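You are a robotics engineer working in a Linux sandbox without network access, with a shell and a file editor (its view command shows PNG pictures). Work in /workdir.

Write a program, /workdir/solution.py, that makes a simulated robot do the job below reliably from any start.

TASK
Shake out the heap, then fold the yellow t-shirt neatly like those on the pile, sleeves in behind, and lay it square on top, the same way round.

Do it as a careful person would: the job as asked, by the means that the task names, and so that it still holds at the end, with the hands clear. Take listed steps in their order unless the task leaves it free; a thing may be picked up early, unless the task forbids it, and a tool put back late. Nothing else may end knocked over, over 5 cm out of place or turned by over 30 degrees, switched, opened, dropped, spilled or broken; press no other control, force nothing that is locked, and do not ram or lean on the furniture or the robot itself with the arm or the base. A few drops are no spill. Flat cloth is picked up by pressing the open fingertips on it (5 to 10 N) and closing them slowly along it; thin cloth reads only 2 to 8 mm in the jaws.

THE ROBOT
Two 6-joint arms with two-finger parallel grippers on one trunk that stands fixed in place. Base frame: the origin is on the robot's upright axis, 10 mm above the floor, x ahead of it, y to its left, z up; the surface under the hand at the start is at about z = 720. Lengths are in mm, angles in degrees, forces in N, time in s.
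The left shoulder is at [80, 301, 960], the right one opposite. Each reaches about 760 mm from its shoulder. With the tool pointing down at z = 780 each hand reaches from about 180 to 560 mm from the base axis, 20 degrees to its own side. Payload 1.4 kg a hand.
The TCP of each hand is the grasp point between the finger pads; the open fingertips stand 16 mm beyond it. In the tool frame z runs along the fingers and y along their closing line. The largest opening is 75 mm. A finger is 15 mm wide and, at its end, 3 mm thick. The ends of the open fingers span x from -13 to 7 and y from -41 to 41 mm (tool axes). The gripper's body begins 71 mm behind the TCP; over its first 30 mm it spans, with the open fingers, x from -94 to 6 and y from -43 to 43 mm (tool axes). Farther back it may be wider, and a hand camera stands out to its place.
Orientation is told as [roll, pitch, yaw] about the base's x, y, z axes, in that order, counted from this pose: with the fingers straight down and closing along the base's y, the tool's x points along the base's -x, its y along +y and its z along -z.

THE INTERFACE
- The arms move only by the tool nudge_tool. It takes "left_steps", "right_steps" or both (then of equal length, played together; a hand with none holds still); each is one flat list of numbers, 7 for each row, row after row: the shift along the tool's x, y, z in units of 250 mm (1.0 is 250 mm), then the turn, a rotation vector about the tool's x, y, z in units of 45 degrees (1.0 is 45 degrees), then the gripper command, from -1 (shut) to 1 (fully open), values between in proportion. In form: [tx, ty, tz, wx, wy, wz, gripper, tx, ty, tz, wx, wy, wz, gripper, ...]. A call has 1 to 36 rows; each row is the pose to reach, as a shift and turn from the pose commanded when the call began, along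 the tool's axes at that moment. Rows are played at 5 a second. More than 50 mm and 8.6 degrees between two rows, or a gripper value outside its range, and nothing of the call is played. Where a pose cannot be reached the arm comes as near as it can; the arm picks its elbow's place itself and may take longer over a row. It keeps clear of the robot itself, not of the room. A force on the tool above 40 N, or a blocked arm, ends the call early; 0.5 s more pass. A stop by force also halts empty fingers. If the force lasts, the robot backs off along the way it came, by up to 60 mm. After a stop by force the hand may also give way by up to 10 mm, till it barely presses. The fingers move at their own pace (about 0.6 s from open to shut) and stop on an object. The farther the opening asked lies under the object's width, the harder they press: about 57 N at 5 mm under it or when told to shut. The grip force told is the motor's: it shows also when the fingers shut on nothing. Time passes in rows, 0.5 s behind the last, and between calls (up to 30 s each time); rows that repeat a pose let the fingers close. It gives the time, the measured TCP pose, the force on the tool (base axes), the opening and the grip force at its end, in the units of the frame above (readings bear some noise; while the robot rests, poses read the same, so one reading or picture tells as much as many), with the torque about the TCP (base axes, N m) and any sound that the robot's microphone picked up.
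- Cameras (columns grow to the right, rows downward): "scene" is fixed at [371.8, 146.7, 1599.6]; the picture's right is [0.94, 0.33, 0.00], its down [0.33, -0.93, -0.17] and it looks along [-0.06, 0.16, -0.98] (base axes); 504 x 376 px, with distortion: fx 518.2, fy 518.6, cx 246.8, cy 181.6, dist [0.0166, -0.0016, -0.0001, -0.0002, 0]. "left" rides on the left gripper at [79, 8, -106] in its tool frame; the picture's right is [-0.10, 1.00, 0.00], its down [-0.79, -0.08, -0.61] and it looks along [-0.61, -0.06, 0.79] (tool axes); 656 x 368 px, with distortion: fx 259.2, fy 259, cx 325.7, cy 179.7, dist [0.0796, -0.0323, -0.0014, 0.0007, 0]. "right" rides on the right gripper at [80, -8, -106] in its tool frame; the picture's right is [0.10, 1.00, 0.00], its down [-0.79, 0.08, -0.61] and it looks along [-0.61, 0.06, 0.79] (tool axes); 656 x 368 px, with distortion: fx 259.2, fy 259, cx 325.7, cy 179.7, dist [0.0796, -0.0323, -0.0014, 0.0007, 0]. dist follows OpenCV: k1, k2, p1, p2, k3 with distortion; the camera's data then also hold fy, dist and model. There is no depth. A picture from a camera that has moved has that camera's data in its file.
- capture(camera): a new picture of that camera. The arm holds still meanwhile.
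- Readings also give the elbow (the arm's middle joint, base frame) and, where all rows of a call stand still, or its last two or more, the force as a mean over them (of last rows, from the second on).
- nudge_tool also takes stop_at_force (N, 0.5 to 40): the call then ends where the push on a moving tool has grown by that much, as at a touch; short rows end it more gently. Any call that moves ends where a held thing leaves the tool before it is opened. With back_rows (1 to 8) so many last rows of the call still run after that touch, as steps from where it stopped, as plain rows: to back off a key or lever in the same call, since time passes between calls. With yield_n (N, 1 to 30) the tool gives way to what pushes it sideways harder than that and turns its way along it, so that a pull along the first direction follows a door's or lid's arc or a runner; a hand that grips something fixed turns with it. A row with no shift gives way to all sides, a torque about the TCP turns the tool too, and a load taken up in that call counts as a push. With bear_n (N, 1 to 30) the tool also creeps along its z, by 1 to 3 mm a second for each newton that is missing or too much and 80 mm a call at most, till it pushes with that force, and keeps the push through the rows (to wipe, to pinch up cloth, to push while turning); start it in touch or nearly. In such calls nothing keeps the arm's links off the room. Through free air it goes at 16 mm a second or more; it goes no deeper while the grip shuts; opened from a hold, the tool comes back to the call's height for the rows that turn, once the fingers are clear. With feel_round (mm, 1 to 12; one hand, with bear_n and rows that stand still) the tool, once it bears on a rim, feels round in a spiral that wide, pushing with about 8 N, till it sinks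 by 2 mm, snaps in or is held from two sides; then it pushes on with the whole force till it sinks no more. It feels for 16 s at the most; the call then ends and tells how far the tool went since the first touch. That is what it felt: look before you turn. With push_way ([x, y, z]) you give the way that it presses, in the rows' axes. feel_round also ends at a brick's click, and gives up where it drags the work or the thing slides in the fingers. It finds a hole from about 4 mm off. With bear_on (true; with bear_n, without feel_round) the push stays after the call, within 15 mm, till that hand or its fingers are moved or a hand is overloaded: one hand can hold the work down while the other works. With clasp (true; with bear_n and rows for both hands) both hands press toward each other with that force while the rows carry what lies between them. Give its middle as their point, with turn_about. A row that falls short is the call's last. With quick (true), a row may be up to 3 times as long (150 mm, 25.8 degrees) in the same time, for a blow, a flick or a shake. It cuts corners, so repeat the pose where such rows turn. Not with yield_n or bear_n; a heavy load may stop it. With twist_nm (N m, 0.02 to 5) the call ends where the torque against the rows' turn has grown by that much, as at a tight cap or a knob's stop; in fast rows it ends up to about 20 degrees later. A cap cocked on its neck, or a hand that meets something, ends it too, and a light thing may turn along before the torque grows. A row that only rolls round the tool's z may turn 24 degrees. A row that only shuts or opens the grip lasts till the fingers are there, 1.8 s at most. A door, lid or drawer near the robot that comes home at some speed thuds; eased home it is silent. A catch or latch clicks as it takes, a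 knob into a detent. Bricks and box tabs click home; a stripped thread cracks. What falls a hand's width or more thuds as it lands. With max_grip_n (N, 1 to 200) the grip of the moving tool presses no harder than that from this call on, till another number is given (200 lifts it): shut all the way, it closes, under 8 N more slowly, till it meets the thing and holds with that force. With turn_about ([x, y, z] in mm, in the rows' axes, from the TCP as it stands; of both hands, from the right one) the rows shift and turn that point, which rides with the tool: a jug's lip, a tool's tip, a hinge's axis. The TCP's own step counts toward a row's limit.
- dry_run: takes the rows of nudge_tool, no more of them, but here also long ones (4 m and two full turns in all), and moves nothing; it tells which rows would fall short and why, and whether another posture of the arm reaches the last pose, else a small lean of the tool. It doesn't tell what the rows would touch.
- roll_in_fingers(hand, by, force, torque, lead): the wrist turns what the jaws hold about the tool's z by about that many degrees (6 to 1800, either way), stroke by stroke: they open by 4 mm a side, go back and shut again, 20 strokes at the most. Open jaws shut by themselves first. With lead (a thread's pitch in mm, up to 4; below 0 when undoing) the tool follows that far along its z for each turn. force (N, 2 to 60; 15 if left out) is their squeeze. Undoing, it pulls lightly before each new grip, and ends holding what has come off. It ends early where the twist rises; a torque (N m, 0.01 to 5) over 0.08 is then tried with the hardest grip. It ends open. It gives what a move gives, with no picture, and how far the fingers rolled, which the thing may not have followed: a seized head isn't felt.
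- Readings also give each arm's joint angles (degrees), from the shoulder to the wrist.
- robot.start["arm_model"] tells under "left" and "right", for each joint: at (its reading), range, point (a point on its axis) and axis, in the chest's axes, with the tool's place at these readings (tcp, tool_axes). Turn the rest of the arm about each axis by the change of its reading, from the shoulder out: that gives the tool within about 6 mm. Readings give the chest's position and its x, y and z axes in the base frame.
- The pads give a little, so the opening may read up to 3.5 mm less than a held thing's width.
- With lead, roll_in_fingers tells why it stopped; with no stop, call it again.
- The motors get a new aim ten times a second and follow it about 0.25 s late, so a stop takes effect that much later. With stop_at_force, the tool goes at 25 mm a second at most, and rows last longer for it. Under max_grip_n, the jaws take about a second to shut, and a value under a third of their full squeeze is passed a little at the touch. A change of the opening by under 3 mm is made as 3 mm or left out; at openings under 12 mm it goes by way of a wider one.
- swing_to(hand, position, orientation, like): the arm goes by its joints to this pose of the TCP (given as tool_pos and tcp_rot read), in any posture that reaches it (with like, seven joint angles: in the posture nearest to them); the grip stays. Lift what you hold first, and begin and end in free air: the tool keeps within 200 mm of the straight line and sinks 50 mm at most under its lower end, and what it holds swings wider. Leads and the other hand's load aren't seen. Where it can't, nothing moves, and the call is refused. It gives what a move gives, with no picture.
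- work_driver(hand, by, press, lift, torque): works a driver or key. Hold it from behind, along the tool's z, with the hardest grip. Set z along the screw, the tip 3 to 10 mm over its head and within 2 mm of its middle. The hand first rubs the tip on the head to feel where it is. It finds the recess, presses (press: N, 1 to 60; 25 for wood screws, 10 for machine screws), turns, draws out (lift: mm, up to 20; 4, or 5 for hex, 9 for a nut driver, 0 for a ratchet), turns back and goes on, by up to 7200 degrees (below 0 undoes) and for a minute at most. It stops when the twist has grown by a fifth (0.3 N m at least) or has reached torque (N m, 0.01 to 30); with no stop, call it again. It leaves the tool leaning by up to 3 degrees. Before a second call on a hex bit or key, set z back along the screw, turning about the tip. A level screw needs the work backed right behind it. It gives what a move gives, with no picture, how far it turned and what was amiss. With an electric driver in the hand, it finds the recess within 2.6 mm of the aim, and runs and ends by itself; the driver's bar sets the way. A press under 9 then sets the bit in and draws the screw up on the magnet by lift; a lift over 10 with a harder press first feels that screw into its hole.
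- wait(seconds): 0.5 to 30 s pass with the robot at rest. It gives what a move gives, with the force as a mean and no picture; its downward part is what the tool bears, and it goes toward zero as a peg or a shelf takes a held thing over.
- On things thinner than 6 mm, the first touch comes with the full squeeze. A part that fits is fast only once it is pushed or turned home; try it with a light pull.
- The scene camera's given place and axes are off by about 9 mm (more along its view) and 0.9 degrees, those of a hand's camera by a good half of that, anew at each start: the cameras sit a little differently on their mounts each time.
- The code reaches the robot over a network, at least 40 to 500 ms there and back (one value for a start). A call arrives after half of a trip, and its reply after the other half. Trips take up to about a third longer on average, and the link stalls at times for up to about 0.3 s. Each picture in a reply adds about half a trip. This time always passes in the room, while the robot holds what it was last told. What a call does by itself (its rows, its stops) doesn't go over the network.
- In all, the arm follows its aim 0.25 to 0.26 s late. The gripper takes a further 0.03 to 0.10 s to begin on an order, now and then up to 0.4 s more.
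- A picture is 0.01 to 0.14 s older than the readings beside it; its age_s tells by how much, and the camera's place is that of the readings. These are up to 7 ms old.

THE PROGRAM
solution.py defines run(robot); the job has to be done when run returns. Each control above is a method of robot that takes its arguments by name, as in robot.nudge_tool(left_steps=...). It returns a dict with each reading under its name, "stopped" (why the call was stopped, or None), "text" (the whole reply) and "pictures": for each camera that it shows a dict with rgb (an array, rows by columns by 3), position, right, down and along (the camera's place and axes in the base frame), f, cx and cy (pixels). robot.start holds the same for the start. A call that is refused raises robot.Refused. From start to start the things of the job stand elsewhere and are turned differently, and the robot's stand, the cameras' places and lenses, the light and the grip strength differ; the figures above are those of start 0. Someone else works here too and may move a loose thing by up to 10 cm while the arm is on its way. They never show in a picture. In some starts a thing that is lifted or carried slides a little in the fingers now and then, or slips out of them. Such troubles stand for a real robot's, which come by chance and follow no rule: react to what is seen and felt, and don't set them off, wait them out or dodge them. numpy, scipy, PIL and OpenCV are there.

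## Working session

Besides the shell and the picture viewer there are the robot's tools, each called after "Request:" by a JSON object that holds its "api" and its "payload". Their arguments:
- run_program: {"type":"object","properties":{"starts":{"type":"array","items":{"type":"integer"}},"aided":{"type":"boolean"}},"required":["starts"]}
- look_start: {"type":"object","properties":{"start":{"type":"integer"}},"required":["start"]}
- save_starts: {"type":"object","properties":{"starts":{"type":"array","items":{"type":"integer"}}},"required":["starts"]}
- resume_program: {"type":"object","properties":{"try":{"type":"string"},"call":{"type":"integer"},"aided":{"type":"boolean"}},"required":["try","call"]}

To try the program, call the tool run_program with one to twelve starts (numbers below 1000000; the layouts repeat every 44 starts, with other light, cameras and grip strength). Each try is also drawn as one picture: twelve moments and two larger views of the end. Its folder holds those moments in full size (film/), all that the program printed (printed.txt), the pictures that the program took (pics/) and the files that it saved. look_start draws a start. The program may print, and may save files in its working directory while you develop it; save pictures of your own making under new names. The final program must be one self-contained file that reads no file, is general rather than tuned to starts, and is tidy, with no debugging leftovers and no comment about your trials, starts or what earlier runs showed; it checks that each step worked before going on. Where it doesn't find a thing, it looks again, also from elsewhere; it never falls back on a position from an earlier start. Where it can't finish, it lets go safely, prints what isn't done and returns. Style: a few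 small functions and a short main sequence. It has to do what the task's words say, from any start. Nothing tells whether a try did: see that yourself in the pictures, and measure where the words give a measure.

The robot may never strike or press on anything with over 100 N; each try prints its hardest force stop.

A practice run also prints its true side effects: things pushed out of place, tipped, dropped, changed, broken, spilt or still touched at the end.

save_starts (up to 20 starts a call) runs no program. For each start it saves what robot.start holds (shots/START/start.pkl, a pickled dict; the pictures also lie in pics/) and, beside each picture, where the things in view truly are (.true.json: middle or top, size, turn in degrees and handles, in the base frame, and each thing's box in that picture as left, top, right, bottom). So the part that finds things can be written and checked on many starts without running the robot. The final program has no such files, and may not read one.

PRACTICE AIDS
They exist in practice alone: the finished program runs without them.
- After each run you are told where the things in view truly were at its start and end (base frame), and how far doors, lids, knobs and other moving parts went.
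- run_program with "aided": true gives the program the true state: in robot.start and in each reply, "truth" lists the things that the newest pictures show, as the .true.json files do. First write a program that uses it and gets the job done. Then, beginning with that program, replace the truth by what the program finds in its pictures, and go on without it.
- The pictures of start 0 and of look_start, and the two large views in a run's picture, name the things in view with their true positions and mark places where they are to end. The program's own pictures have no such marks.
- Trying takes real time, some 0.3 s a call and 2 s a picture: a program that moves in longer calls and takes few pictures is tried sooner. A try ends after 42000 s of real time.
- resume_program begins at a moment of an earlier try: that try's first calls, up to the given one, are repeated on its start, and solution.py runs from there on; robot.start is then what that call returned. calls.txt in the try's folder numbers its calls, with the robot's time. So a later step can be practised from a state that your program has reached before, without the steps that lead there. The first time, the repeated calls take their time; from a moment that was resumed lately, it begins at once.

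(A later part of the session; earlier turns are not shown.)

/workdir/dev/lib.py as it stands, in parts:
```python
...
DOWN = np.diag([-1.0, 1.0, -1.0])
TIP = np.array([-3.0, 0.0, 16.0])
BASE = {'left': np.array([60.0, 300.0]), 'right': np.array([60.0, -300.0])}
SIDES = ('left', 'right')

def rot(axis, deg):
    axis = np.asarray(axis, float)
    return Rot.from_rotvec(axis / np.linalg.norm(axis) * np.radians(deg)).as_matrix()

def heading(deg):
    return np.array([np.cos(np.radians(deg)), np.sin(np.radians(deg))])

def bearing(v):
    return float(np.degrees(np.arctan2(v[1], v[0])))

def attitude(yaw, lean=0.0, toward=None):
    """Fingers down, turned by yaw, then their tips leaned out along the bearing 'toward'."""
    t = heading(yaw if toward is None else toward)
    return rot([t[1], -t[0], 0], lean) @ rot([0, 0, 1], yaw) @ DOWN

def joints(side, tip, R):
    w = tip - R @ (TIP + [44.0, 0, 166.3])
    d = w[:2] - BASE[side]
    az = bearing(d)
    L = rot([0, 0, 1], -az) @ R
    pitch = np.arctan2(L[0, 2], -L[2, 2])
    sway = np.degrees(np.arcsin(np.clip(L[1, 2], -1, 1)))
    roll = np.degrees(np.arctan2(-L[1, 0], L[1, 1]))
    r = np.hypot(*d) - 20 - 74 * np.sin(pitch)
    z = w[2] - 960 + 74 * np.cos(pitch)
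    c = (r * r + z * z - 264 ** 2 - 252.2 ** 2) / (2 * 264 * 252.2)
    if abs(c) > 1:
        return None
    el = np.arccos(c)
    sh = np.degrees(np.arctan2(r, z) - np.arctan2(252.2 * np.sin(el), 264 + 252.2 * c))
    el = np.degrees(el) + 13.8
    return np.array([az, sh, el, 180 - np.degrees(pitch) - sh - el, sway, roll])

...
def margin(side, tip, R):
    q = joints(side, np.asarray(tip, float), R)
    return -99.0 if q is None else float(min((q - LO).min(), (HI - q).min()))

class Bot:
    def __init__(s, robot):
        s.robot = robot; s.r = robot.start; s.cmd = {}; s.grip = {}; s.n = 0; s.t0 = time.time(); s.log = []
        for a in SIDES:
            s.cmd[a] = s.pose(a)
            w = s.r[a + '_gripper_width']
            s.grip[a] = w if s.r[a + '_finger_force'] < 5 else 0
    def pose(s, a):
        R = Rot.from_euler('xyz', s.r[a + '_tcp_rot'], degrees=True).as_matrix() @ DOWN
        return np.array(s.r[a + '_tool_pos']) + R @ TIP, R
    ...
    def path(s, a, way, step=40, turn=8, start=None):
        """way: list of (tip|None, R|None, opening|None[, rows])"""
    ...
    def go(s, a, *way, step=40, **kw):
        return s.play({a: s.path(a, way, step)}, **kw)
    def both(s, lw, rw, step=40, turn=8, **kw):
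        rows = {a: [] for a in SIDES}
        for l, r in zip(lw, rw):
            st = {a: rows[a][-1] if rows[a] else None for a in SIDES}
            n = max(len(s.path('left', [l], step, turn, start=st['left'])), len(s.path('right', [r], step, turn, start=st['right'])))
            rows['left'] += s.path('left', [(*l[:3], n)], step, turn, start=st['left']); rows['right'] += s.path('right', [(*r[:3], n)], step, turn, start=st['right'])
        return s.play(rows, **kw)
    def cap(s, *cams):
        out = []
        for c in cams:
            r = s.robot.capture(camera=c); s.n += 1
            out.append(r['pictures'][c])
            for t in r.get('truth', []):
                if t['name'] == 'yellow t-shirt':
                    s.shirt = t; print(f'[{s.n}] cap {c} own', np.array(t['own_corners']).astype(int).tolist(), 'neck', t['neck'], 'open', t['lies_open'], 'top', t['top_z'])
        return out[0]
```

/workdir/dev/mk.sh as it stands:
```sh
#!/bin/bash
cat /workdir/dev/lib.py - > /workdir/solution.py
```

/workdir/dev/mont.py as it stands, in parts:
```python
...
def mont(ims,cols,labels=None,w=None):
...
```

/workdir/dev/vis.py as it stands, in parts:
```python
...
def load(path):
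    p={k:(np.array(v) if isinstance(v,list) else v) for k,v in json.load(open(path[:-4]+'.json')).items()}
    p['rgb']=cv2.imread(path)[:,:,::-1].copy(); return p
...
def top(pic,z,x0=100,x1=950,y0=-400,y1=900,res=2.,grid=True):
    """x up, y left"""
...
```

View /workdir/view/a.png

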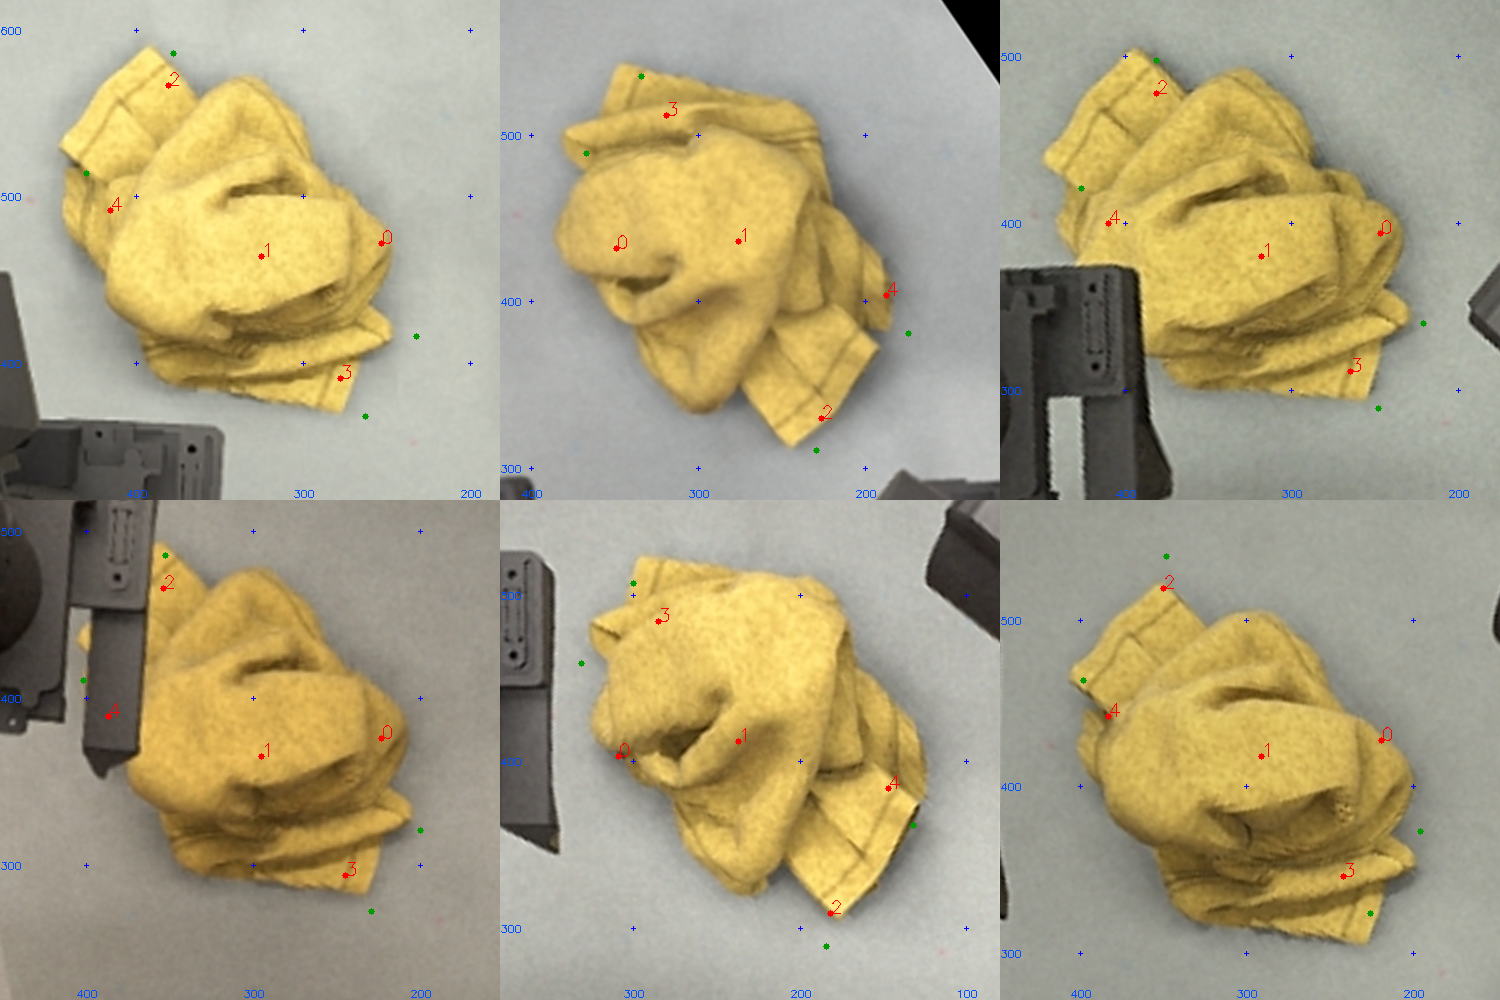

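```bash
cd /workdir; python3 - <<'E'
s=open('dev/lib.py').read()
s=s.replace("SIDES = ('left', 'right')\n","""SIDES = ('left', 'right')
import builtins
def print(*a):
    with open('log.txt','a') as f: builtins.print(*a,file=f)
np.set_printoptions(suppress=True)
UP=np.array([0,0,1.])
""")
s=s.replace("class Bot:","""def give(side, tip, R, force):
    az, sh, el, wr, _, _ = np.radians(joints(side, tip, R))
    out = heading(np.degrees(az))
    t = np.array([(tip[:2] - BASE[side]) @ out, tip[2]])
    j2 = np.array([20.0, 960]); j3 = j2 + 264 * np.array([np.sin(sh), np.cos(sh)])
    j4 = j3 + 252.2 * np.array([np.sin(sh + el - .241), np.cos(sh + el - .241)])
    d = np.zeros(2); ang = 0
    for j, k in ((j2, 80e3), (j3, 80e3), (j4, 40e3)):
        lever = t - j; dq = force * lever[0] / k; ang += dq
        d += dq * np.array([lever[1], -lever[0]])
    return tip + [*(out * d[0]), d[1]], rot([-out[1], out[0], 0], np.degrees(ang)) @ R

def reach(side, p, yaw=None, least=0, m=4):
    p = np.asarray(p, float)
    az = bearing(p[:2] - BASE[side]); yaw = az if yaw is None else yaw
    for lean in range(least, 100, 2):
        R = attitude(yaw, lean, az)
        q = joints(side, p, R)
        if margin(side, p, R) > m and q[2] > 32: return R
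    print('cannot reach', side, p); return attitude(yaw, 70, az)

class Bot:""")
s+='''
    def snap(s, name, *cams):
        for c in cams:
            p = s.cap(c); cv2.imwrite(f'{s.n:03d}_{name}_{c}.png', p['rgb'][:, :, ::-1])
            import json
            json.dump({**{k: (v.tolist() if isinstance(v, np.ndarray) else v) for k, v in p.items() if k != 'rgb'}, 'shirt': getattr(s, 'shirt', None), 'zt': s.zt}, open(f'{s.n:03d}_{name}_{c}.json', 'w'))
    def do(s, ways, **kw):
        if len(ways) == 2: return s.both(ways['left'], ways['right'], **kw)
        (a, w), = ways.items(); return s.go(a, *w, **kw)
    def floor(s, a, p):
        return np.array([p[0], p[1], s.zt + 1 + 6 * (np.linalg.norm(p[:2] - BASE[a]) / 600) ** 3])
    def pinch(s, spots, opening=35, force=5, high=130, rows=6):
        ways = {}
        for a, (p, R) in spots.items():
            p = s.floor(a, p); q, Rq = give(a, p, R, force)
            yaw = bearing(R[:, 1]) - 90
            Rh = R if margin(a, p + high * UP, R) > 3 else reach(a, p + high * UP, yaw)
            ways[a] = [(p + high * UP, Rh, opening), (p + 25 * UP, R, None), (p + 8 * UP, R, None), (p, R, None), (q, Rq, None), (q, Rq, None)] + [(q, Rq, opening * (1 - i / rows)) for i in range(1, rows + 1)] + [(q, Rq, 0), (p + 5 * UP, R, 0), (p + 15 * UP, R, 0)]
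        s.do(ways)
'''
open('dev/lib.py','w').write(s)
E
cat > dev/tops.py <<'E'
import sys,glob,os; sys.path.insert(0,'/workdir/dev')
from vis import *; from mont import mont
# tops.py runprefix pattern cols res [x0 x1 y0 y1]
run,pat,cols,res=sys.argv[1:5]; box=[float(v) for v in sys.argv[5:9]] or [100,850,-50,850]
ims=[];lab=[]
for d in sorted(glob.glob(f'/workdir/runs/{run}*'),key=lambda d:(d.split('/')[-1][:3],int(''.join(c for c in d.split('start')[-1].split('_')[0] if c.isdigit())))):
    for f in sorted(sum([glob.glob(f'{d}/*{p}.png') for p in pat.split(',')],[])):
        if f.endswith('film.png'): continue
        p=load(f); r=float(res)
        if r>50: im=cv2.resize(p['rgb'][:,:,::-1],(int(r),int(r*p['rgb'].shape[0]/p['rgb'].shape[1])),interpolation=cv2.INTER_AREA)
        else:
            im=top(p,p['zt']+4,*box,r)
            if p.get('shirt'):
                t=p['shirt']
                for k,q in enumerate(t['own_corners']+[t['neck']]):
                    q=(int((box[3]-q[1])/r),int((box[1]-q[0])/r)); cv2.circle(im,q,2,(0,0,255),-1); cv2.putText(im,str(k),q,0,.4,(0,0,255))
        ims.append(im); lab.append(d.split('start')[-1]+' '+os.path.basename(f)[:-4])
cv2.imwrite('/workdir/view/a.png',mont(ims,int(cols),lab))
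E
dev/mk.sh <<'E'
def air(a,p,yaw=None,least=0): return (np.array(p,float),reach(a,p,yaw,least),None)
def park(b):
    b.both([([150,640,930],attitude(70,10),None)],[([250,-60,1000],attitude(55,25),None)])
def run(robot):
    b=Bot(robot); b.cap('scene'); c=np.array(b.shirt['own_corners']); zt=b.zt=c[0,2]-2
    v=int(b.shirt['centre'][0]+b.shirt['centre'][1])
    V={746:0,728:1,608:2,637:3,723:4,700:5,720:6,671:7,691:8,626:9,709:10,705:11}.get(v,0)
    toward=V%2; opening=(35,25,45)[V%3]; force=(5,3)[V//6]
    print('variant',V,toward,opening,force)
    u=c[3]-c[2]; u/=np.linalg.norm(u); sg=np.sign(u[0])
    A=c[2]+sg*np.array([-2,0,0]); B=c[3]+sg*np.array([10,3,0])
    pl,pr=(B,A) if sg>0 else (A,B)
    b.pinch({'left':(pl,reach('left',pl,-5 if sg>0 else 20)),'right':(pr,reach('right',pr,least=20))},opening,force)
    b.snap('pinch','left','right')
    b.both([air('left',[450,pl[1]+60,zt+150]),air('left',[420,560,zt+430])],[air('right',[pr[0],pr[1]-20,zt+150]),air('right',[420,180,zt+430])])
    b.both([air('left',[420,670,zt+430])],[air('right',[420,180,zt+430])],step=20)
    d=np.linalg.norm(b.pose('left')[0]-b.pose('right')[0]); print('span',d)
    b.snap('hang','left','right')
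    def pair(pts,y=None,**kw):
        b.both([air('left',[x,y+d-8,zt+z]) for x,y,z in pts],[air('right',[x,y,zt+z]) for x,y,z in pts],**kw)
    pair([(420,180,430)]+[(480,180,480),(380,180,400)]*3+[(420,180,430)],quick=True,step=140,turn=25)
    b.snap('shaken','left','right')
    if toward:
        pair([(590,210,400),(590,210,290),(480,230,170),(330,260,50),(290,260,20)],step=35)
    else:
        pair([(240,240,400),(240,240,310),(400,230,150),(550,210,60)],step=35)
    b.both([(None,None,40)]*2+[(b.cmd['left'][0]+[-30,20,90],None,None)],[(None,None,40)]*2+[(b.cmd['right'][0]+[-40,-50,90],None,None)])
    park(b); b.snap('laid','scene','right')
E
```

```text
(no output)
```

Request:
{"api": "run_program", "payload": {"starts": [0,1,2,3,4,8,10,14,15,17,18,11], "aided": true}}

```text
start 0: the program ran to its end; ended at 24 s after 16 calls; force stops 0; side effects: none; picture: runs/006_start0/film.png
truly, at the start (base frame, mm): yellow t-shirt middle [441.0, 305.0, 752.0], its own corners (two of the hem, then the upper outer ends) [[438.0, 384.0, 722.0], [445.0, 312.0, 722.0], [341.0, 258.0, 721.0], [519.0, 358.0, 721.0]], the middle of its top edge [416.0, 222.0, 725.0], 20% lying open; folded yellow t-shirt middle [356.0, -78.0, 752.0], turned -105.0 degrees; folded yellow t-shirt middle [366.0, -79.0, 730.0], turned -108.0 degrees
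truly, at the end (base frame, mm): yellow t-shirt middle [441.0, 305.0, 752.0], its own corners (two of the hem, then the upper outer ends) [[438.0, 384.0, 722.0], [445.0, 312.0, 722.0], [341.0, 258.0, 721.0], [519.0, 358.0, 721.0]], the middle of its top edge [416.0, 222.0, 725.0], 20% lying open; folded yellow t-shirt middle [356.0, -78.0, 752.0], turned -105.0 degrees; folded yellow t-shirt middle [366.0, -79.0, 730.0], turned -108.0 degrees

start 1: the program ran to its end; ended at 24 s after 16 calls; force stops 0; side effects: none; picture: runs/006_start1/film.png
truly, at the start (base frame, mm): yellow t-shirt middle [437.0, 291.0, 756.0], its own corners (two of the hem, then the upper outer ends) [[437.0, 370.0, 726.0], [442.0, 298.0, 726.0], [336.0, 248.0, 726.0], [517.0, 341.0, 726.0]], the middle of its top edge [409.0, 209.0, 730.0], 20% lying open; folded yellow t-shirt middle [367.0, -92.0, 756.0], turned -95.0 degrees; folded yellow t-shirt middle [377.0, -91.0, 735.0], turned -97.0 degrees
truly, at the end (base frame, mm): yellow t-shirt middle [437.0, 291.0, 756.0], its own corners (two of the hem, then the upper outer ends) [[437.0, 370.0, 726.0], [442.0, 298.0, 726.0], [336.0, 248.0, 726.0], [517.0, 341.0, 726.0]], the middle of its top edge [409.0, 209.0, 730.0], 20% lying open; folded yellow t-shirt middle [367.0, -92.0, 756.0], turned -95.0 degrees; folded yellow t-shirt middle [377.0, -91.0, 735.0], turned -97.0 degrees

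start 2: the program ran to its end; ended at 36 s after 16 calls; force stops 0; side effects: none; picture: runs/006_start2/film.png
truly, at the start (base frame, mm): yellow t-shirt middle [433.0, 175.0, 765.0], its own corners (two of the hem, then the upper outer ends) [[429.0, 96.0, 735.0], [428.0, 168.0, 734.0], [536.0, 213.0, 734.0], [351.0, 129.0, 734.0]], the middle of its top edge [465.0, 256.0, 738.0], 20% lying open; folded yellow t-shirt middle [338.0, -150.0, 764.0], turned -115.0 degrees; folded yellow t-shirt middle [348.0, -148.0, 743.0], turned -118.0 degrees
truly, at the end (base frame, mm): yellow t-shirt middle [482.0, 448.0, 740.0], its own corners (two of the hem, then the upper outer ends) [[292.0, 308.0, 735.0], [315.0, 622.0, 740.0], [533.0, 674.0, 742.0], [550.0, 216.0, 746.0]], the middle of its top edge [461.0, 447.0, 739.0], 67% lying open; folded yellow t-shirt middle [338.0, -150.0, 764.0], turned -115.0 degrees; folded yellow t-shirt middle [348.0, -148.0, 743.0], turned -118.0 degrees

start 3: the program ran to its end; ended at 36 s after 16 calls; force stops 0; side effects: none; picture: runs/006_start3/film.png
truly, at the start (base frame, mm): yellow t-shirt middle [459.0, 178.0, 757.0], its own corners (two of the hem, then the upper outer ends) [[459.0, 257.0, 726.0], [464.0, 184.0, 726.0], [358.0, 134.0, 726.0], [539.0, 227.0, 726.0]], the middle of its top edge [431.0, 95.0, 730.0], 20% lying open; folded yellow t-shirt middle [391.0, -192.0, 756.0], turned -77.0 degrees; folded yellow t-shirt middle [401.0, -181.0, 735.0], turned -80.0 degrees
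truly, at the end (base frame, mm): yellow t-shirt middle [369.0, 480.0, 733.0], its own corners (two of the hem, then the upper outer ends) [[543.0, 574.0, 726.0], [535.0, 300.0, 726.0], [294.0, 266.0, 739.0], [288.0, 714.0, 730.0]], the middle of its top edge [378.0, 486.0, 731.0], 66% lying open; folded yellow t-shirt middle [391.0, -192.0, 756.0], turned -77.0 degrees; folded yellow t-shirt middle [401.0, -181.0, 735.0], turned -80.0 degrees

start 4: the program ran to its end; ended at 38 s after 16 calls; force stops 0; side effects: none; picture: runs/006_start4/film.png
truly, at the start (base frame, mm): yellow t-shirt middle [438.0, 285.0, 759.0], its own corners (two of the hem, then the upper outer ends) [[433.0, 364.0, 729.0], [442.0, 292.0, 729.0], [340.0, 235.0, 728.0], [514.0, 340.0, 728.0]], the middle of its top edge [416.0, 201.0, 732.0], 20% lying open; folded yellow t-shirt middle [342.0, -133.0, 758.0], turned -87.0 degrees; folded yellow t-shirt middle [353.0, -128.0, 737.0], turned -90.0 degrees
truly, at the end (base frame, mm): yellow t-shirt middle [471.0, 447.0, 736.0], its own corners (two of the hem, then the upper outer ends) [[275.0, 577.0, 729.0], [307.0, 268.0, 736.0], [552.0, 233.0, 728.0], [543.0, 647.0, 742.0]], the middle of its top edge [469.0, 446.0, 733.0], 66% lying open; folded yellow t-shirt middle [342.0, -133.0, 758.0], turned -87.0 degrees; folded yellow t-shirt middle [353.0, -128.0, 737.0], turned -90.0 degrees

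start 8: the program ran to its end; ended at 20 s after 16 calls; force stops 0; side effects: none; picture: runs/006_start8/film.png
truly, at the start (base frame, mm): yellow t-shirt middle [431.0, 269.0, 753.0], its own corners (two of the hem, then the upper outer ends) [[432.0, 349.0, 723.0], [436.0, 276.0, 722.0], [330.0, 226.0, 722.0], [512.0, 319.0, 722.0]], the middle of its top edge [404.0, 187.0, 726.0], 20% lying open; folded yellow t-shirt middle [322.0, -106.0, 752.0], turned -67.0 degrees; folded yellow t-shirt middle [329.0, -102.0, 731.0], turned -69.0 degrees
truly, at the end (base frame, mm): yellow t-shirt middle [431.0, 269.0, 753.0], its own corners (two of the hem, then the upper outer ends) [[432.0, 349.0, 723.0], [436.0, 276.0, 722.0], [330.0, 226.0, 722.0], [512.0, 319.0, 722.0]], the middle of its top edge [404.0, 187.0, 726.0], 20% lying open; folded yellow t-shirt middle [322.0, -106.0, 752.0], turned -67.0 degrees; folded yellow t-shirt middle [329.0, -102.0, 731.0], turned -69.0 degrees

start 10: the program ran to its end; ended at 31 s after 16 calls; force stops 0; side effects: none; picture: runs/006_start10/film.png
truly, at the start (base frame, mm): yellow t-shirt middle [459.0, 261.0, 766.0], its own corners (two of the hem, then the upper outer ends) [[460.0, 182.0, 735.0], [454.0, 254.0, 735.0], [559.0, 306.0, 735.0], [380.0, 210.0, 735.0]], the middle of its top edge [485.0, 344.0, 739.0], 20% lying open; folded yellow t-shirt middle [380.0, -83.0, 765.0], turned -59.0 degrees; folded yellow t-shirt middle [385.0, -78.0, 744.0], turned -62.0 degrees
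truly, at the end (base frame, mm): yellow t-shirt middle [472.0, 445.0, 742.0], its own corners (two of the hem, then the upper outer ends) [[284.0, 315.0, 743.0], [298.0, 615.0, 737.0], [540.0, 671.0, 742.0], [544.0, 215.0, 750.0]], the middle of its top edge [456.0, 443.0, 740.0], 66% lying open; folded yellow t-shirt middle [380.0, -83.0, 765.0], turned -59.0 degrees; folded yellow t-shirt middle [385.0, -78.0, 744.0], turned -62.0 degrees

start 14: the program ran to its end; ended at 33 s after 16 calls; force stops 0; side effects: none; picture: runs/006_start14/film.png
truly, at the start (base frame, mm): yellow t-shirt middle [369.0, 302.0, 754.0], its own corners (two of the hem, then the upper outer ends) [[376.0, 223.0, 724.0], [365.0, 295.0, 723.0], [466.0, 354.0, 723.0], [294.0, 245.0, 723.0]], the middle of its top edge [389.0, 387.0, 727.0], 20% lying open; folded yellow t-shirt middle [344.0, -106.0, 753.0], turned -87.0 degrees; folded yellow t-shirt middle [354.0, -102.0, 732.0], turned -90.0 degrees
truly, at the end (base frame, mm): yellow t-shirt middle [458.0, 696.0, 745.0], its own corners (two of the hem, then the upper outer ends) [[365.0, 579.0, 724.0], [526.0, 716.0, 729.0], [303.0, 747.0, 735.0], [416.0, 677.0, 723.0]], the middle of its top edge [507.0, 656.0, 775.0], 25% lying open; folded yellow t-shirt middle [344.0, -106.0, 753.0], turned -87.0 degrees; folded yellow t-shirt middle [354.0, -102.0, 732.0], turned -90.0 degrees

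start 15: the program ran to its end; ended at 32 s after 16 calls; force stops 0; side effects: none; picture: runs/006_start15/film.png
truly, at the start (base frame, mm): yellow t-shirt middle [413.0, 278.0, 755.0], its own corners (two of the hem, then the upper outer ends) [[410.0, 357.0, 725.0], [418.0, 284.0, 725.0], [314.0, 230.0, 724.0], [491.0, 331.0, 724.0]], the middle of its top edge [389.0, 194.0, 728.0], 20% lying open; folded yellow t-shirt middle [303.0, -72.0, 755.0], turned -107.0 degrees; folded yellow t-shirt middle [313.0, -71.0, 733.0], turned -110.0 degrees
truly, at the end (base frame, mm): yellow t-shirt middle [477.0, 418.0, 731.0], its own corners (two of the hem, then the upper outer ends) [[262.0, 538.0, 725.0], [318.0, 239.0, 731.0], [544.0, 208.0, 738.0], [543.0, 647.0, 741.0]], the middle of its top edge [487.0, 432.0, 725.0], 69% lying open; folded yellow t-shirt middle [303.0, -72.0, 755.0], turned -107.0 degrees; folded yellow t-shirt middle [313.0, -71.0, 733.0], turned -110.0 degrees

start 17: the program ran to its end; ended at 21 s after 16 calls; force stops 1, the hardest at 47 N; side effects: none; picture: runs/006_start17/film.png
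truly, at the start (base frame, mm): yellow t-shirt middle [433.0, 193.0, 757.0], its own corners (two of the hem, then the upper outer ends) [[430.0, 272.0, 726.0], [438.0, 199.0, 726.0], [334.0, 146.0, 726.0], [511.0, 245.0, 726.0]], the middle of its top edge [409.0, 109.0, 730.0], 20% lying open; folded yellow t-shirt middle [351.0, -211.0, 756.0], turned -79.0 degrees; folded yellow t-shirt middle [362.0, -199.0, 735.0], turned -82.0 degrees
truly, at the end (base frame, mm): yellow t-shirt middle [428.0, 198.0, 756.0], its own corners (two of the hem, then the upper outer ends) [[418.0, 276.0, 726.0], [433.0, 203.0, 726.0], [334.0, 143.0, 726.0], [485.0, 266.0, 726.0]], the middle of its top edge [411.0, 108.0, 730.0], 20% lying open; folded yellow t-shirt middle [351.0, -211.0, 756.0], turned -79.0 degrees

start 18: the program ran to its end; ended at 26 s after 16 calls; force stops 0; side effects: none; picture: runs/006_start18/film.png
truly, at the start (base frame, mm): yellow t-shirt middle [384.0, 325.0, 766.0], its own corners (two of the hem, then the upper outer ends) [[394.0, 247.0, 736.0], [380.0, 318.0, 735.0], [478.0, 381.0, 735.0], [311.0, 265.0, 735.0]], the middle of its top edge [400.0, 410.0, 739.0], 20% lying open; folded yellow t-shirt middle [350.0, 23.0, 765.0], turned -109.0 degrees; folded yellow t-shirt middle [358.0, 28.0, 744.0], turned -112.0 degrees; laundry basket middle [659.0, -27.0, 777.0], turned -86.0 degrees
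truly, at the end (base frame, mm): yellow t-shirt middle [360.0, 694.0, 756.0], its own corners (two of the hem, then the upper outer ends) [[336.0, 591.0, 736.0], [303.0, 679.0, 749.0], [539.0, 684.0, 742.0], [427.0, 651.0, 735.0]], the middle of its top edge [298.0, 631.0, 759.0], 25% lying open; folded yellow t-shirt middle [350.0, 23.0, 765.0], turned -109.0 degrees; folded yellow t-shirt middle [358.0, 28.0, 744.0], turned -112.0 degrees

start 11: the program ran to its end; ended at 27 s after 16 calls; force stops 0; side effects: none; picture: runs/006_start11/film.png
truly, at the start (base frame, mm): yellow t-shirt middle [403.0, 302.0, 754.0], its own corners (two of the hem, then the upper outer ends) [[399.0, 381.0, 724.0], [408.0, 309.0, 723.0], [305.0, 252.0, 723.0], [480.0, 357.0, 723.0]], the middle of its top edge [381.0, 218.0, 727.0], 20% lying open; folded yellow t-shirt middle [312.0, -91.0, 753.0], turned -94.0 degrees; folded yellow t-shirt middle [322.0, -92.0, 732.0], turned -97.0 degrees; laundry basket middle [651.0, 4.0, 765.0], turned -94.0 degrees
truly, at the end (base frame, mm): yellow t-shirt middle [369.0, 471.0, 730.0], its own corners (two of the hem, then the upper outer ends) [[565.0, 570.0, 727.0], [529.0, 279.0, 726.0], [286.0, 269.0, 730.0], [287.0, 694.0, 723.0]], the middle of its top edge [378.0, 481.0, 728.0], 66% lying open; folded yellow t-shirt middle [312.0, -91.0, 753.0], turned -94.0 degrees; folded yellow t-shirt middle [322.0, -92.0, 732.0], turned -97.0 degrees
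```

```bash
cd /workdir; for d in runs/006*; do echo $d $(grep -E 'variant|span' $d/log.txt) $(grep -oE ' g [0-9.]+' $d/log.txt | tr -d 'g\n') $(grep -oE 't=[0-9.]+ w=[0-9]+' $d/log.txt | tail -1); grep -E '!|cannot|margin' $d/log.txt | cut -c1-170; done; python3 dev/tops.py 006 laid_scene 4 1.9
```

```text
runs/006_start0 variant 0 0 35 5 span 487.7265093695969 35.0 35.3 0.0 0.0 0.0 0.0 0.0 0.0 0.0 0.0 40.0 40.0 40.0 40.0 t=23.1 w=19
     ! stops so far: 1
     ! stopped in row 11 (left hand): the arm was blocked (arm near the other arm); the commanded pose is now the measured one
     ! stops so far: 1
     ! stops so far: 1
     ! stops so far: 1
     ! stops so far: 1
   margin left -99.0
   margin left -99.0
     ! stops so far: 1
     ! stops so far: 1
runs/006_start1 variant 1 1 25 5 span 482.5886462514899 25.1 25.1 0.0 0.0 0.0 0.0 0.0 0.0 0.0 0.0 40.0 40.0 40.0 40.0 t=23.3 w=40
     ! left hand out of reach, approached as far as the arm can: row 9 (row 9: the arm would meet the other arm; short by 11.0 mm and 0.0 degrees)
     ! right hand out of reach, approached as far as the arm can: row 9 (row 9: the arm would meet the other arm; short by 8.0 mm and 2.0 degrees)
   margin left -99.0
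   margin left -99.0
     ! left hand out of reach, approached as far as the arm can: row 5 (row 5: joint 4 at its end (1 is at the shoulder); short by 23.0 mm and 0.0 degrees)
runs/006_start10 variant 6 0 35 3 span 478.06507729804156 3.2 2.5 3.2 2.5 3.2 2.5 3.2 2.5 3.1 2.3 40.1 40.3 40.1 40.3 t=29.8 w=411
runs/006_start11 variant 11 1 45 3 span 472.23353263242353 3.0 3.8 2.8 3.8 2.8 3.8 2.8 3.8 2.8 3.5 39.8 40.5 39.8 40.5 t=26.2 w=387
   margin left -99.0
   margin left -99.0
     ! left hand out of reach, approached as far as the arm can: row 5 (row 5: joint 4 at its end (1 is at the shoulder); short by 19.0 mm and 0.0 degrees)
runs/006_start14 variant 7 1 25 3 span 484.3741318562149 2.2 0.0 2.2 0.0 2.2 0.0 1.9 0.0 1.9 0.0 40.0 40.0 40.0 40.0 t=32.6 w=417
   margin left -99.0
   margin left -99.0
     ! left hand out of reach, approached as far as the arm can: row 5 (row 5: the arm can't take that pose from this posture; short by 34.0 mm and 0.0 degrees)
runs/006_start15 variant 8 0 45 3 span 468.66801645921237 3.1 4.3 3.1 4.3 3.1 4.3 3.1 4.3 2.9 4.3 40.0 40.5 40.0 40.5 t=31.7 w=452
runs/006_start17 variant 9 1 35 3 span 387.5511060164864 34.9 35.6 0.0 0.0 0.0 0.0 0.0 0.0 0.0 0.0 23.8 40.0 40.3 40.0 t=20.5 w=60
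     ! left hand out of reach, approached as far as the arm can: row 8 (row 8: the arm would meet the other arm; short by 10.0 mm and 0.0 degrees)
     ! right hand out of reach, approached as far as the arm can: row 3 (row 3: joint 4 at its end (1 is at the shoulder); short by 25.0 mm and 2.0 degrees)
     ! right hand out of reach, approached as far as the arm can: row 15 (row 15: the arm would meet the other arm; short by 7.0 mm and 1.0 degrees)
     ! the left forearm leant on something, up to 6 N
     ! the left forearm leant on something, up to 11 N
     ! stops so far: 1, the hardest at 47 N
     ! stopped in row 1 (left hand): the force on the tool passed its limit at 47 N (the readings are from after the stop) (forearm on the other arm); the commanded pose 
     ! stops so far: 1, the hardest at 47 N
runs/006_start18 variant 10 0 25 3 span 485.7264049492249 2.0 0.0 2.0 0.0 2.0 0.0 2.0 0.0 2.0 0.0 40.0 40.0 40.0 40.0 t=25.7 w=322
   margin left -99.0
   margin left -99.0
     ! left hand out of reach, approached as far as the arm can: row 5 (row 5: the arm is stretched; short by 10.0 mm and 0.0 degrees)
runs/006_start2 variant 2 0 45 5 span 474.838651894896 3.8 2.8 3.8 2.8 3.8 2.8 3.8 2.8 3.8 2.5 39.8 39.5 39.8 39.5 t=35.0 w=485
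runs/006_start3 variant 3 1 35 5 span 471.5228179489205 2.4 3.1 2.4 3.1 2.4 3.1 2.4 2.9 2.4 2.7 40.3 39.8 40.3 39.8 t=35.9 w=459
   margin left -99.0
   margin left -99.0
     ! left hand out of reach, approached as far as the arm can: row 5 (row 5: joint 4 at its end (1 is at the shoulder); short by 19.0 mm and 0.0 degrees)
runs/006_start4 variant 4 0 25 5 span 455.527220698805 2.1 3.1 2.1 3.1 2.1 3.1 2.1 3.1 2.1 3.1 40.0 40.0 40.0 40.0 t=36.5 w=443
   margin left -99.0
   margin left -99.0
runs/006_start8 variant 5 1 45 5 span 485.1943277144557 45.0 45.0 0.0 0.0 0.0 0.0 0.0 0.0 0.0 0.0 40.1 40.1 40.1 40.1 t=20.3 w=17
     ! left hand out of reach, approached as far as the arm can: row 9 (row 9: the arm would meet the other arm; short by 17.0 mm and 0.0 degrees)
     ! right hand out of reach, approached as far as the arm can: row 9 (row 9: the arm would meet the other arm; short by 9.0 mm and 3.0 degrees)
     ! the left forearm leant on something, up to 4 N
   margin left -99.0
   margin left -99.0
     ! left hand out of reach, approached as far as the arm can: row 4 (row 4: the arm can't take that pose from this posture; short by 23.0 mm and 0.0 degrees)
```

View /workdir/view/a.png

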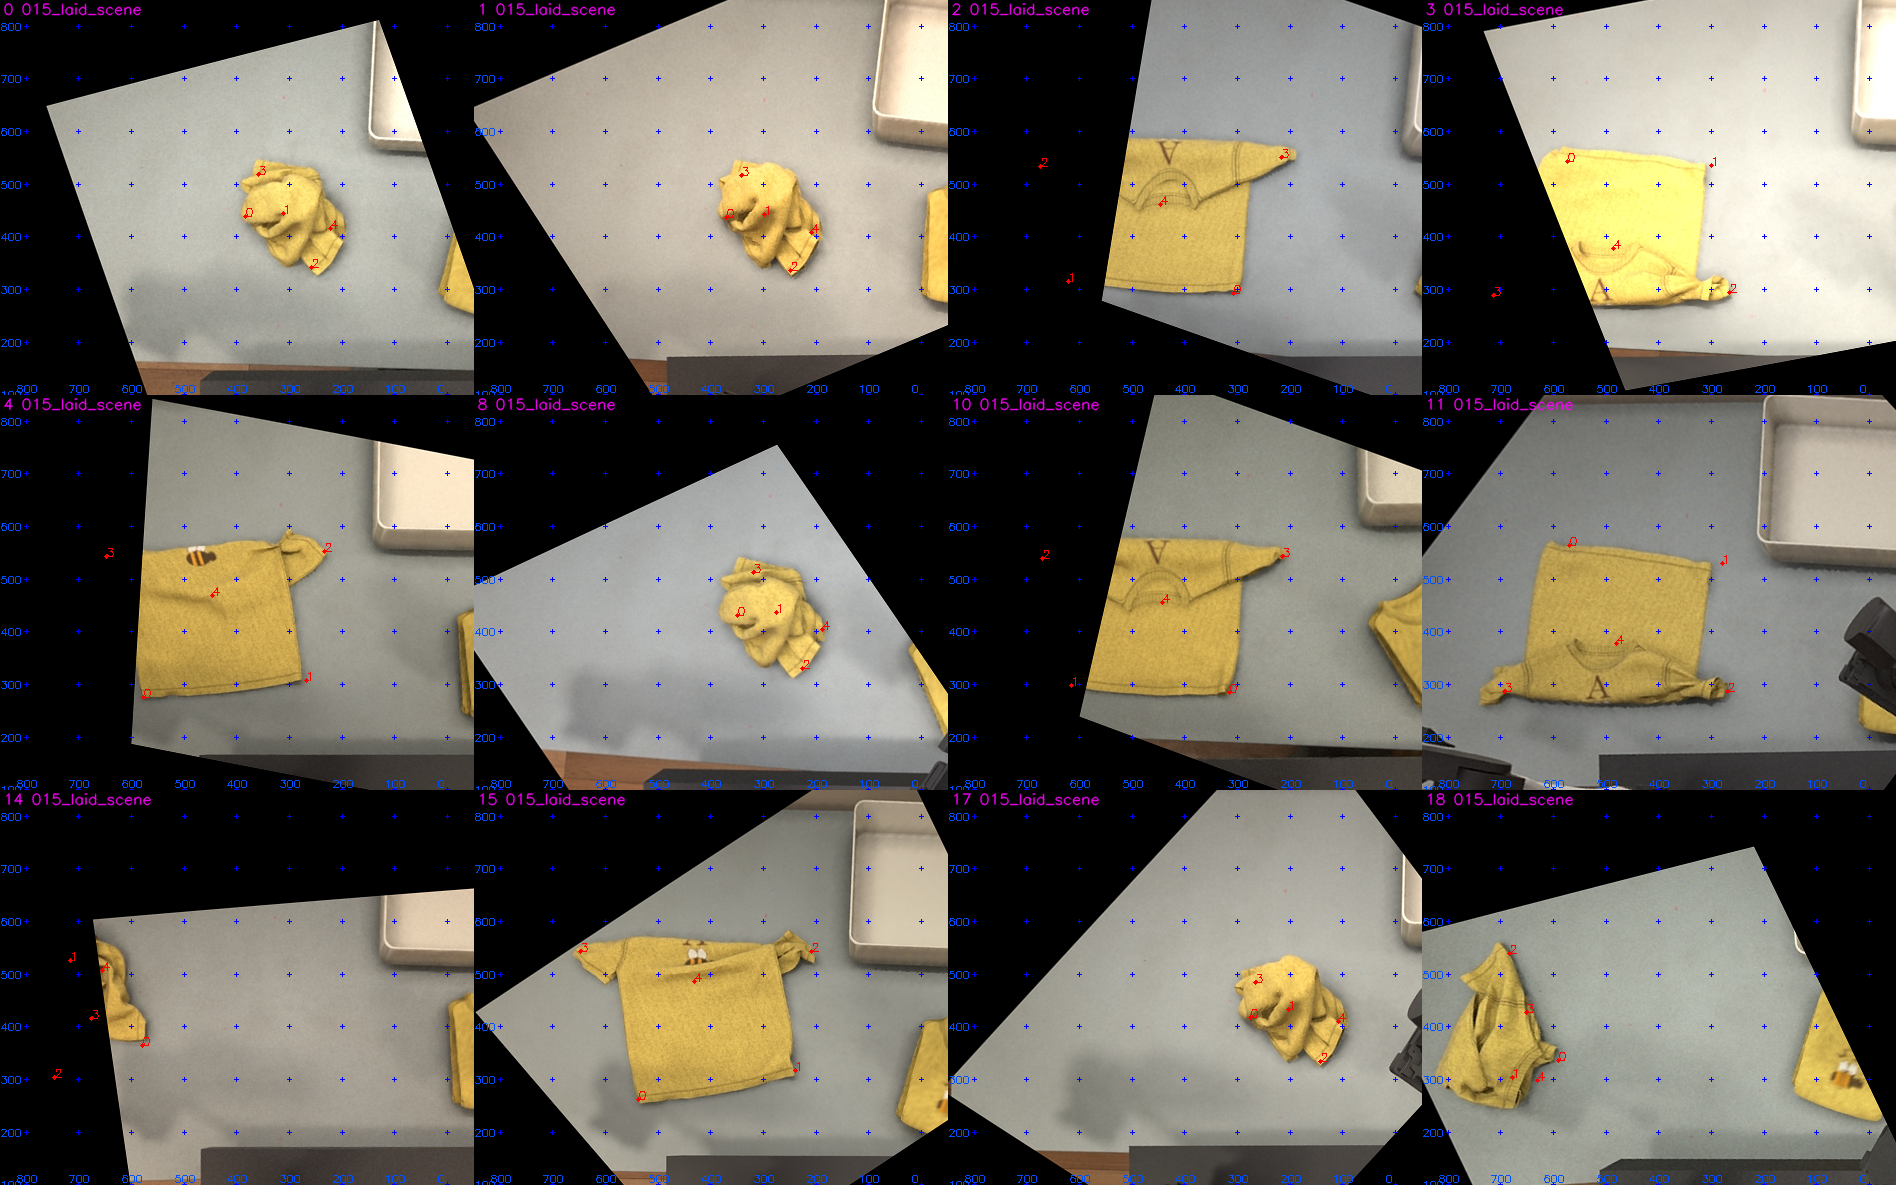

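```bash
cd /workdir; for s in 2 11; do cat runs/006_start$s/calls.txt | awk '{printf "%s ",$2}'; echo; done
python3 - <<'E'
s=open('dev/lib.py').read()
i=s.index('def joints'); head=s[:i]
body='''
def frames(yaw, lean):
    """Tool axes for a level closing line: turned by yaw, the fingertips leaned out ahead by lean."""
    y, l = np.broadcast_arrays(np.radians(yaw), np.radians(lean))
    cy, sy, cl, sl = np.cos(y), np.sin(y), np.cos(l), np.sin(l)
    return np.stack([np.stack([-cl * cy, -sy, sl * cy], -1), np.stack([-cl * sy, cy, sl * sy], -1), np.stack([-sl, 0 * y, -cl], -1)], -2)

def posture(side, tip, R):
    w = tip - R @ (TIP + [44.0, 0, 166.3])
    d = w[..., :2] - BASE[side]
    az = np.arctan2(d[..., 1], d[..., 0]); c, s = np.cos(az)[..., None], np.sin(az)[..., None]
    out, across = c * R[..., 0, :] + s * R[..., 1, :], c * R[..., 1, :] - s * R[..., 0, :]
    pitch = np.arctan2(out[..., 2], -R[..., 2, 2])
    r = np.linalg.norm(d, axis=-1) - 20 - 74 * np.sin(pitch)
    z = w[..., 2] - 960 + 74 * np.cos(pitch)
    bend = np.arccos(np.clip((r * r + z * z - 264 ** 2 - 252.2 ** 2) / (2 * 264 * 252.2), -1, 1))
    sh = np.arctan2(r, z) - np.arctan2(252.2 * np.sin(bend), 264 + 252.2 * np.cos(bend))
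    return np.degrees(np.stack([az, sh, bend, np.pi - pitch - sh - bend, np.arcsin(np.clip(across[..., 2], -1, 1)), np.arctan2(-across[..., 0], across[..., 1])], -1))

LO = np.array([-130, -80, 16, -70, -80, -113]); HI = np.array([130, 110, 156, 98.5, 80, 113])
LEANS = np.arange(-30., 101)
def feasible(side, tip, yaw):
    q = posture(side, np.asarray(tip, float), frames(yaw, LEANS))
    return LEANS[((q > LO) & (q < HI)).all(-1)]

def lean_for(side, tip, yaw, like=0):
    ok = feasible(side, tip, yaw)
    if not len(ok):
        print('   cannot reach', side, np.round(tip), yaw); return like
    return ok[np.argmin(abs(ok - like))]

def azim(side, p): return bearing(np.asarray(p)[:2] - BASE[side])

def give(side, tip, R, force):
    az, sh, el = np.radians(posture(side, tip, R))[:3]
    out = heading(np.degrees(az))
    t = np.array([(tip[:2] - BASE[side]) @ out, tip[2]])
    j2 = np.array([20.0, 960]); j3 = j2 + 264 * np.array([np.sin(sh), np.cos(sh)])
    j4 = j3 + 252.2 * np.array([np.sin(sh + el), np.cos(sh + el)])
    d = np.zeros(2); ang = 0
    for j, k in ((j2, 80e3), (j3, 80e3), (j4, 40e3)):
        lever = t - j; dq = force * lever[0] / k; ang += dq
        d += dq * np.array([lever[1], -lever[0]])
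    return tip + [*(out * d[0]), d[1]], rot([-out[1], out[0], 0], np.degrees(ang)) @ R

class Bot:
    """state of a hand: x, y, h (over table), yaw, lean, opening, press"""
    def __init__(s, robot, zt=None):
        s.robot = robot; s.r = robot.start; s.cmd = {}; s.at = {}; s.n = 0; s.t0 = time.time()
        if 'left_tool_pos' not in s.r: s.r = robot.wait(seconds=.5); s.n += 1
        s.cap('scene'); s.zt = zt or s.shirt['own_corners'][0][2] - 2
        for a in SIDES: s.resync(a)
    def resync(s, a):
        p, R = s.cmd[a] = s.pose(a)
        g = s.r[a + '_gripper_width'] if s.r[a + '_finger_force'] < 5 else 0
        yaw = bearing(R[:, 1]) - 90; yaw = (yaw + 150) % 360 - 150
        s.at[a] = np.array([p[0], p[1], p[2] - s.floor(a, p), yaw, np.degrees(np.arctan2(-R[2, 0], -R[2, 2])), g, 0])
    def pose(s, a):
        R = Rot.from_euler('xyz', s.r[a + '_tcp_rot'], degrees=True).as_matrix() @ DOWN
        return np.array(s.r[a + '_tool_pos']) + R @ TIP, R
    def floor(s, a, p):
        return s.zt + 1 + 6 * (np.linalg.norm(p[:2] - BASE[a]) / 600) ** 3
    def tip(s, a, st): return np.array([st[0], st[1], st[2] + s.floor(a, st)])
    def move(s, ways, step=45, quick=False, **kw):
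        """ways: side -> list of dict(xy, h, yaw, lean, g, press, n)"""
        turn = 22 if quick else 7.5
        rows = {a: [s.at[a]] for a in ways}
        for k in range(max(map(len, ways.values()))):
            ends = {}; n = 1
            for a, way in ways.items():
                w = way[k] if k < len(way) else {}; o = rows[a][-1]
                e = np.array([*np.asarray(w.get('xy', o))[:2], w.get('h', o[2]), w.get('yaw', o[3]), w.get('lean', o[4]), w.get('g', o[5]), w.get('press', 0)], float)
                e[4] = lean_for(a, s.tip(a, e), e[3], e[4]); ends[a] = e
                n = max(n, w.get('n', 1), np.linalg.norm((e - o)[:3]) / w.get('step', step), np.linalg.norm((e - o)[3:5]) / turn)
            for a in ways: rows[a] += list(np.linspace(rows[a][-1], ends[a], int(np.ceil(n - 1e-6)) + 1)[1:])
        for a in ways:
            for r in rows[a][1:]: r[4] = lean_for(a, s.tip(a, r), r[3], r[4])
        out = {a: [] for a in ways}
        for k in range(1, len(rows[a])):
            n = max(int(np.ceil(np.linalg.norm((rows[a][k] - rows[a][k - 1])[3:5]) / (turn + 1))) for a in ways) or 1
            for a in ways:
                for r in np.linspace(rows[a][k - 1], rows[a][k], n + 1)[1:]:
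                    out[a].append((*give(a, s.tip(a, r), frames(r[3], r[4]), r[6]), r[5]))
                s.at[a] = rows[a][k]
        if quick: kw['quick'] = True
        return s.play(out, **kw)
    def play(s, rows, **kw):
        n = max(len(v) for v in rows.values())
        for k in range(0, n, 36):
            args = {}
            for a, rr in rows.items():
                rr = rr[k:k + 36]
                p0, R0 = s.cmd[a]; flat = []
                for p, R, g in rr:
                    flat += list(R0.T @ ((p - R @ TIP) - (p0 - R0 @ TIP)) / 250)
                    flat += list(Rot.from_matrix(R0.T @ R).as_rotvec(degrees=True) / 45) + [g / 37.5 - 1]
                args[a + '_steps'] = [float(v) for v in flat]
                s.cmd[a] = rr[-1][:2]
            t = s.r['time_s']
            s.r = s.robot.nudge_tool(**args, **kw); s.n += 1
            for a in rows:
                p, R = s.pose(a)
                print(f"[{s.n} t={s.r['time_s']} w={time.time()-s.t0:.0f} n={len(rr)} over={s.r['time_s']-t-.2*len(rr):.1f}] {a[0]} tip {p.round()} err {(p - s.cmd[a][0]).round()} F {s.r[a+'_wrist_force']} g {s.r[a+'_gripper_width']}", s.r['stopped'] or '')
                if s.r['stopped'] or any(k.startswith(a + ' hand out of reach') for k in s.r): s.resync(a)
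            known = ('time_s', 'tool_pos', 'tcp_rot', 'wrist_force', 'moment', 'gripper_width', 'finger_force', 'joint angles', 'elbow', 'chest', 'joints allow', 'mean force', 'stops so far')
            for l in s.r['text'].split('\\n'):
                if not any(k in l.split(':')[0] for k in known): print('     !', l)
            if s.r['stopped']: break
        return s.r
    def cap(s, c):
        r = s.robot.capture(camera=c); s.n += 1
        for t in r.get('truth', []):
            if t['name'] == 'yellow t-shirt':
                s.shirt = t; s.own = np.array(t['own_corners'] + [t['neck']]); print(f'[{s.n}] cap {c} own', s.own.astype(int).tolist(), 'open', t['lies_open'], 'top', t['top_z'])
        return r['pictures'][c]
    def snap(s, name, *cams):
        for c in cams:
            p = s.cap(c); cv2.imwrite(f'{s.n:03d}_{name}_{c}.png', p['rgb'][:, :, ::-1])
            import json
            json.dump({**{k: (v.tolist() if isinstance(v, np.ndarray) else v) for k, v in p.items() if k != 'rgb'}, 'shirt': getattr(s, 'shirt', None), 'zt': s.zt}, open(f'{s.n:03d}_{name}_{c}.json', 'w'))

def W(xy=None, h=None, yaw=None, lean=None, g=None, **kw):
    return {k: v for k, v in dict(xy=xy, h=h, yaw=yaw, lean=lean, g=g, **kw).items() if v is not None}

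def pinch(xy, yaw, opening=35, force=5, high=70, lean=0):
    return [W(xy, high, yaw, lean, opening), W(h=25, lean=lean), W(h=6), W(h=0, press=force * .6), W(press=force), W(g=0, press=force * 1.3, n=5), W(press=force, n=2), W(h=8)]

def park(b):
    b.move({'left': [W([130, 620], 200, 75, 10)], 'right': [W([230, -80], 270, 55, 15)]})
'''
open('dev/lib.py','w').write(head+body)
E
dev/mk.sh <<'E'
def run(robot):
    b=Bot(robot,733); c=b.own
    pr,pl=c[0]+[10,8,0],c[1]+[10,-8,0]
    b.move({'left':pinch(pl,20),'right':pinch(pr,60)})
    d=np.linalg.norm(pl-pr)-10
    def pair(pts,**kw):
        b.move({'left':[W([x,y+d],h,20,l,**k) for x,y,h,l,k in pts],'right':[W([x,y],h,55,l,**k) for x,y,h,l,k in pts]},**kw)
    pair([(380,230,250,50,{}),(330,200,490,75,{})])
    b.snap('hang','left','right')
    pair([(380,200,500,75,{}),(480,200,500,75,{}),(570,200,460,75,{}),(600,200,370,75,{}),(560,205,270,70,{}),(490,210,190,60,{}),(420,220,120,50,{}),(350,230,60,40,{}),(300,235,35,30,{}),(260,240,20,25,{}),(240,240,10,25,{})],quick=True,step=140)
    b.move({a:[W(g=35,h=12),W(b.at[a][:2]+[-20,0],30),W(h=80)] for a in SIDES})
    park(b); b.snap('laid','scene','right')
E
```

```text
0.2 11.8 12.1 12.7 16.9 18.9 19.3 19.8 23.6 23.8 24.3 30.1 32.2 35.0 35.4 36.0 
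0.1 7.0 7.2 7.4 10.6 12.4 12.6 12.8 16.3 16.4 16.6 22.1 24.0 26.2 26.4 26.6 
```

Request:
{"api": "resume_program", "payload": {"try": "006_start2", "call": 16, "aided": true}}

```text
start 2: the program ran to its end; ended at 53 s after 10 calls; force stops 0; side effects: none; picture: runs/007_start2/film.png
truly, at the start (base frame, mm): yellow t-shirt middle [433.0, 175.0, 765.0], its own corners (two of the hem, then the upper outer ends) [[429.0, 96.0, 735.0], [428.0, 168.0, 734.0], [536.0, 213.0, 734.0], [351.0, 129.0, 734.0]], the middle of its top edge [465.0, 256.0, 738.0], 20% lying open; folded yellow t-shirt middle [338.0, -150.0, 764.0], turned -115.0 degrees; folded yellow t-shirt middle [348.0, -148.0, 743.0], turned -118.0 degrees
truly, at the end (base frame, mm): yellow t-shirt middle [455.0, 400.0, 740.0], its own corners (two of the hem, then the upper outer ends) [[250.0, 225.0, 735.0], [230.0, 544.0, 743.0], [575.0, 584.0, 743.0], [583.0, 184.0, 741.0]], the middle of its top edge [511.0, 423.0, 735.0], 80% lying open; folded yellow t-shirt middle [348.0, -148.0, 743.0], turned -118.0 degrees; folded yellow t-shirt middle [338.0, -150.0, 764.0], turned -115.0 degrees
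```

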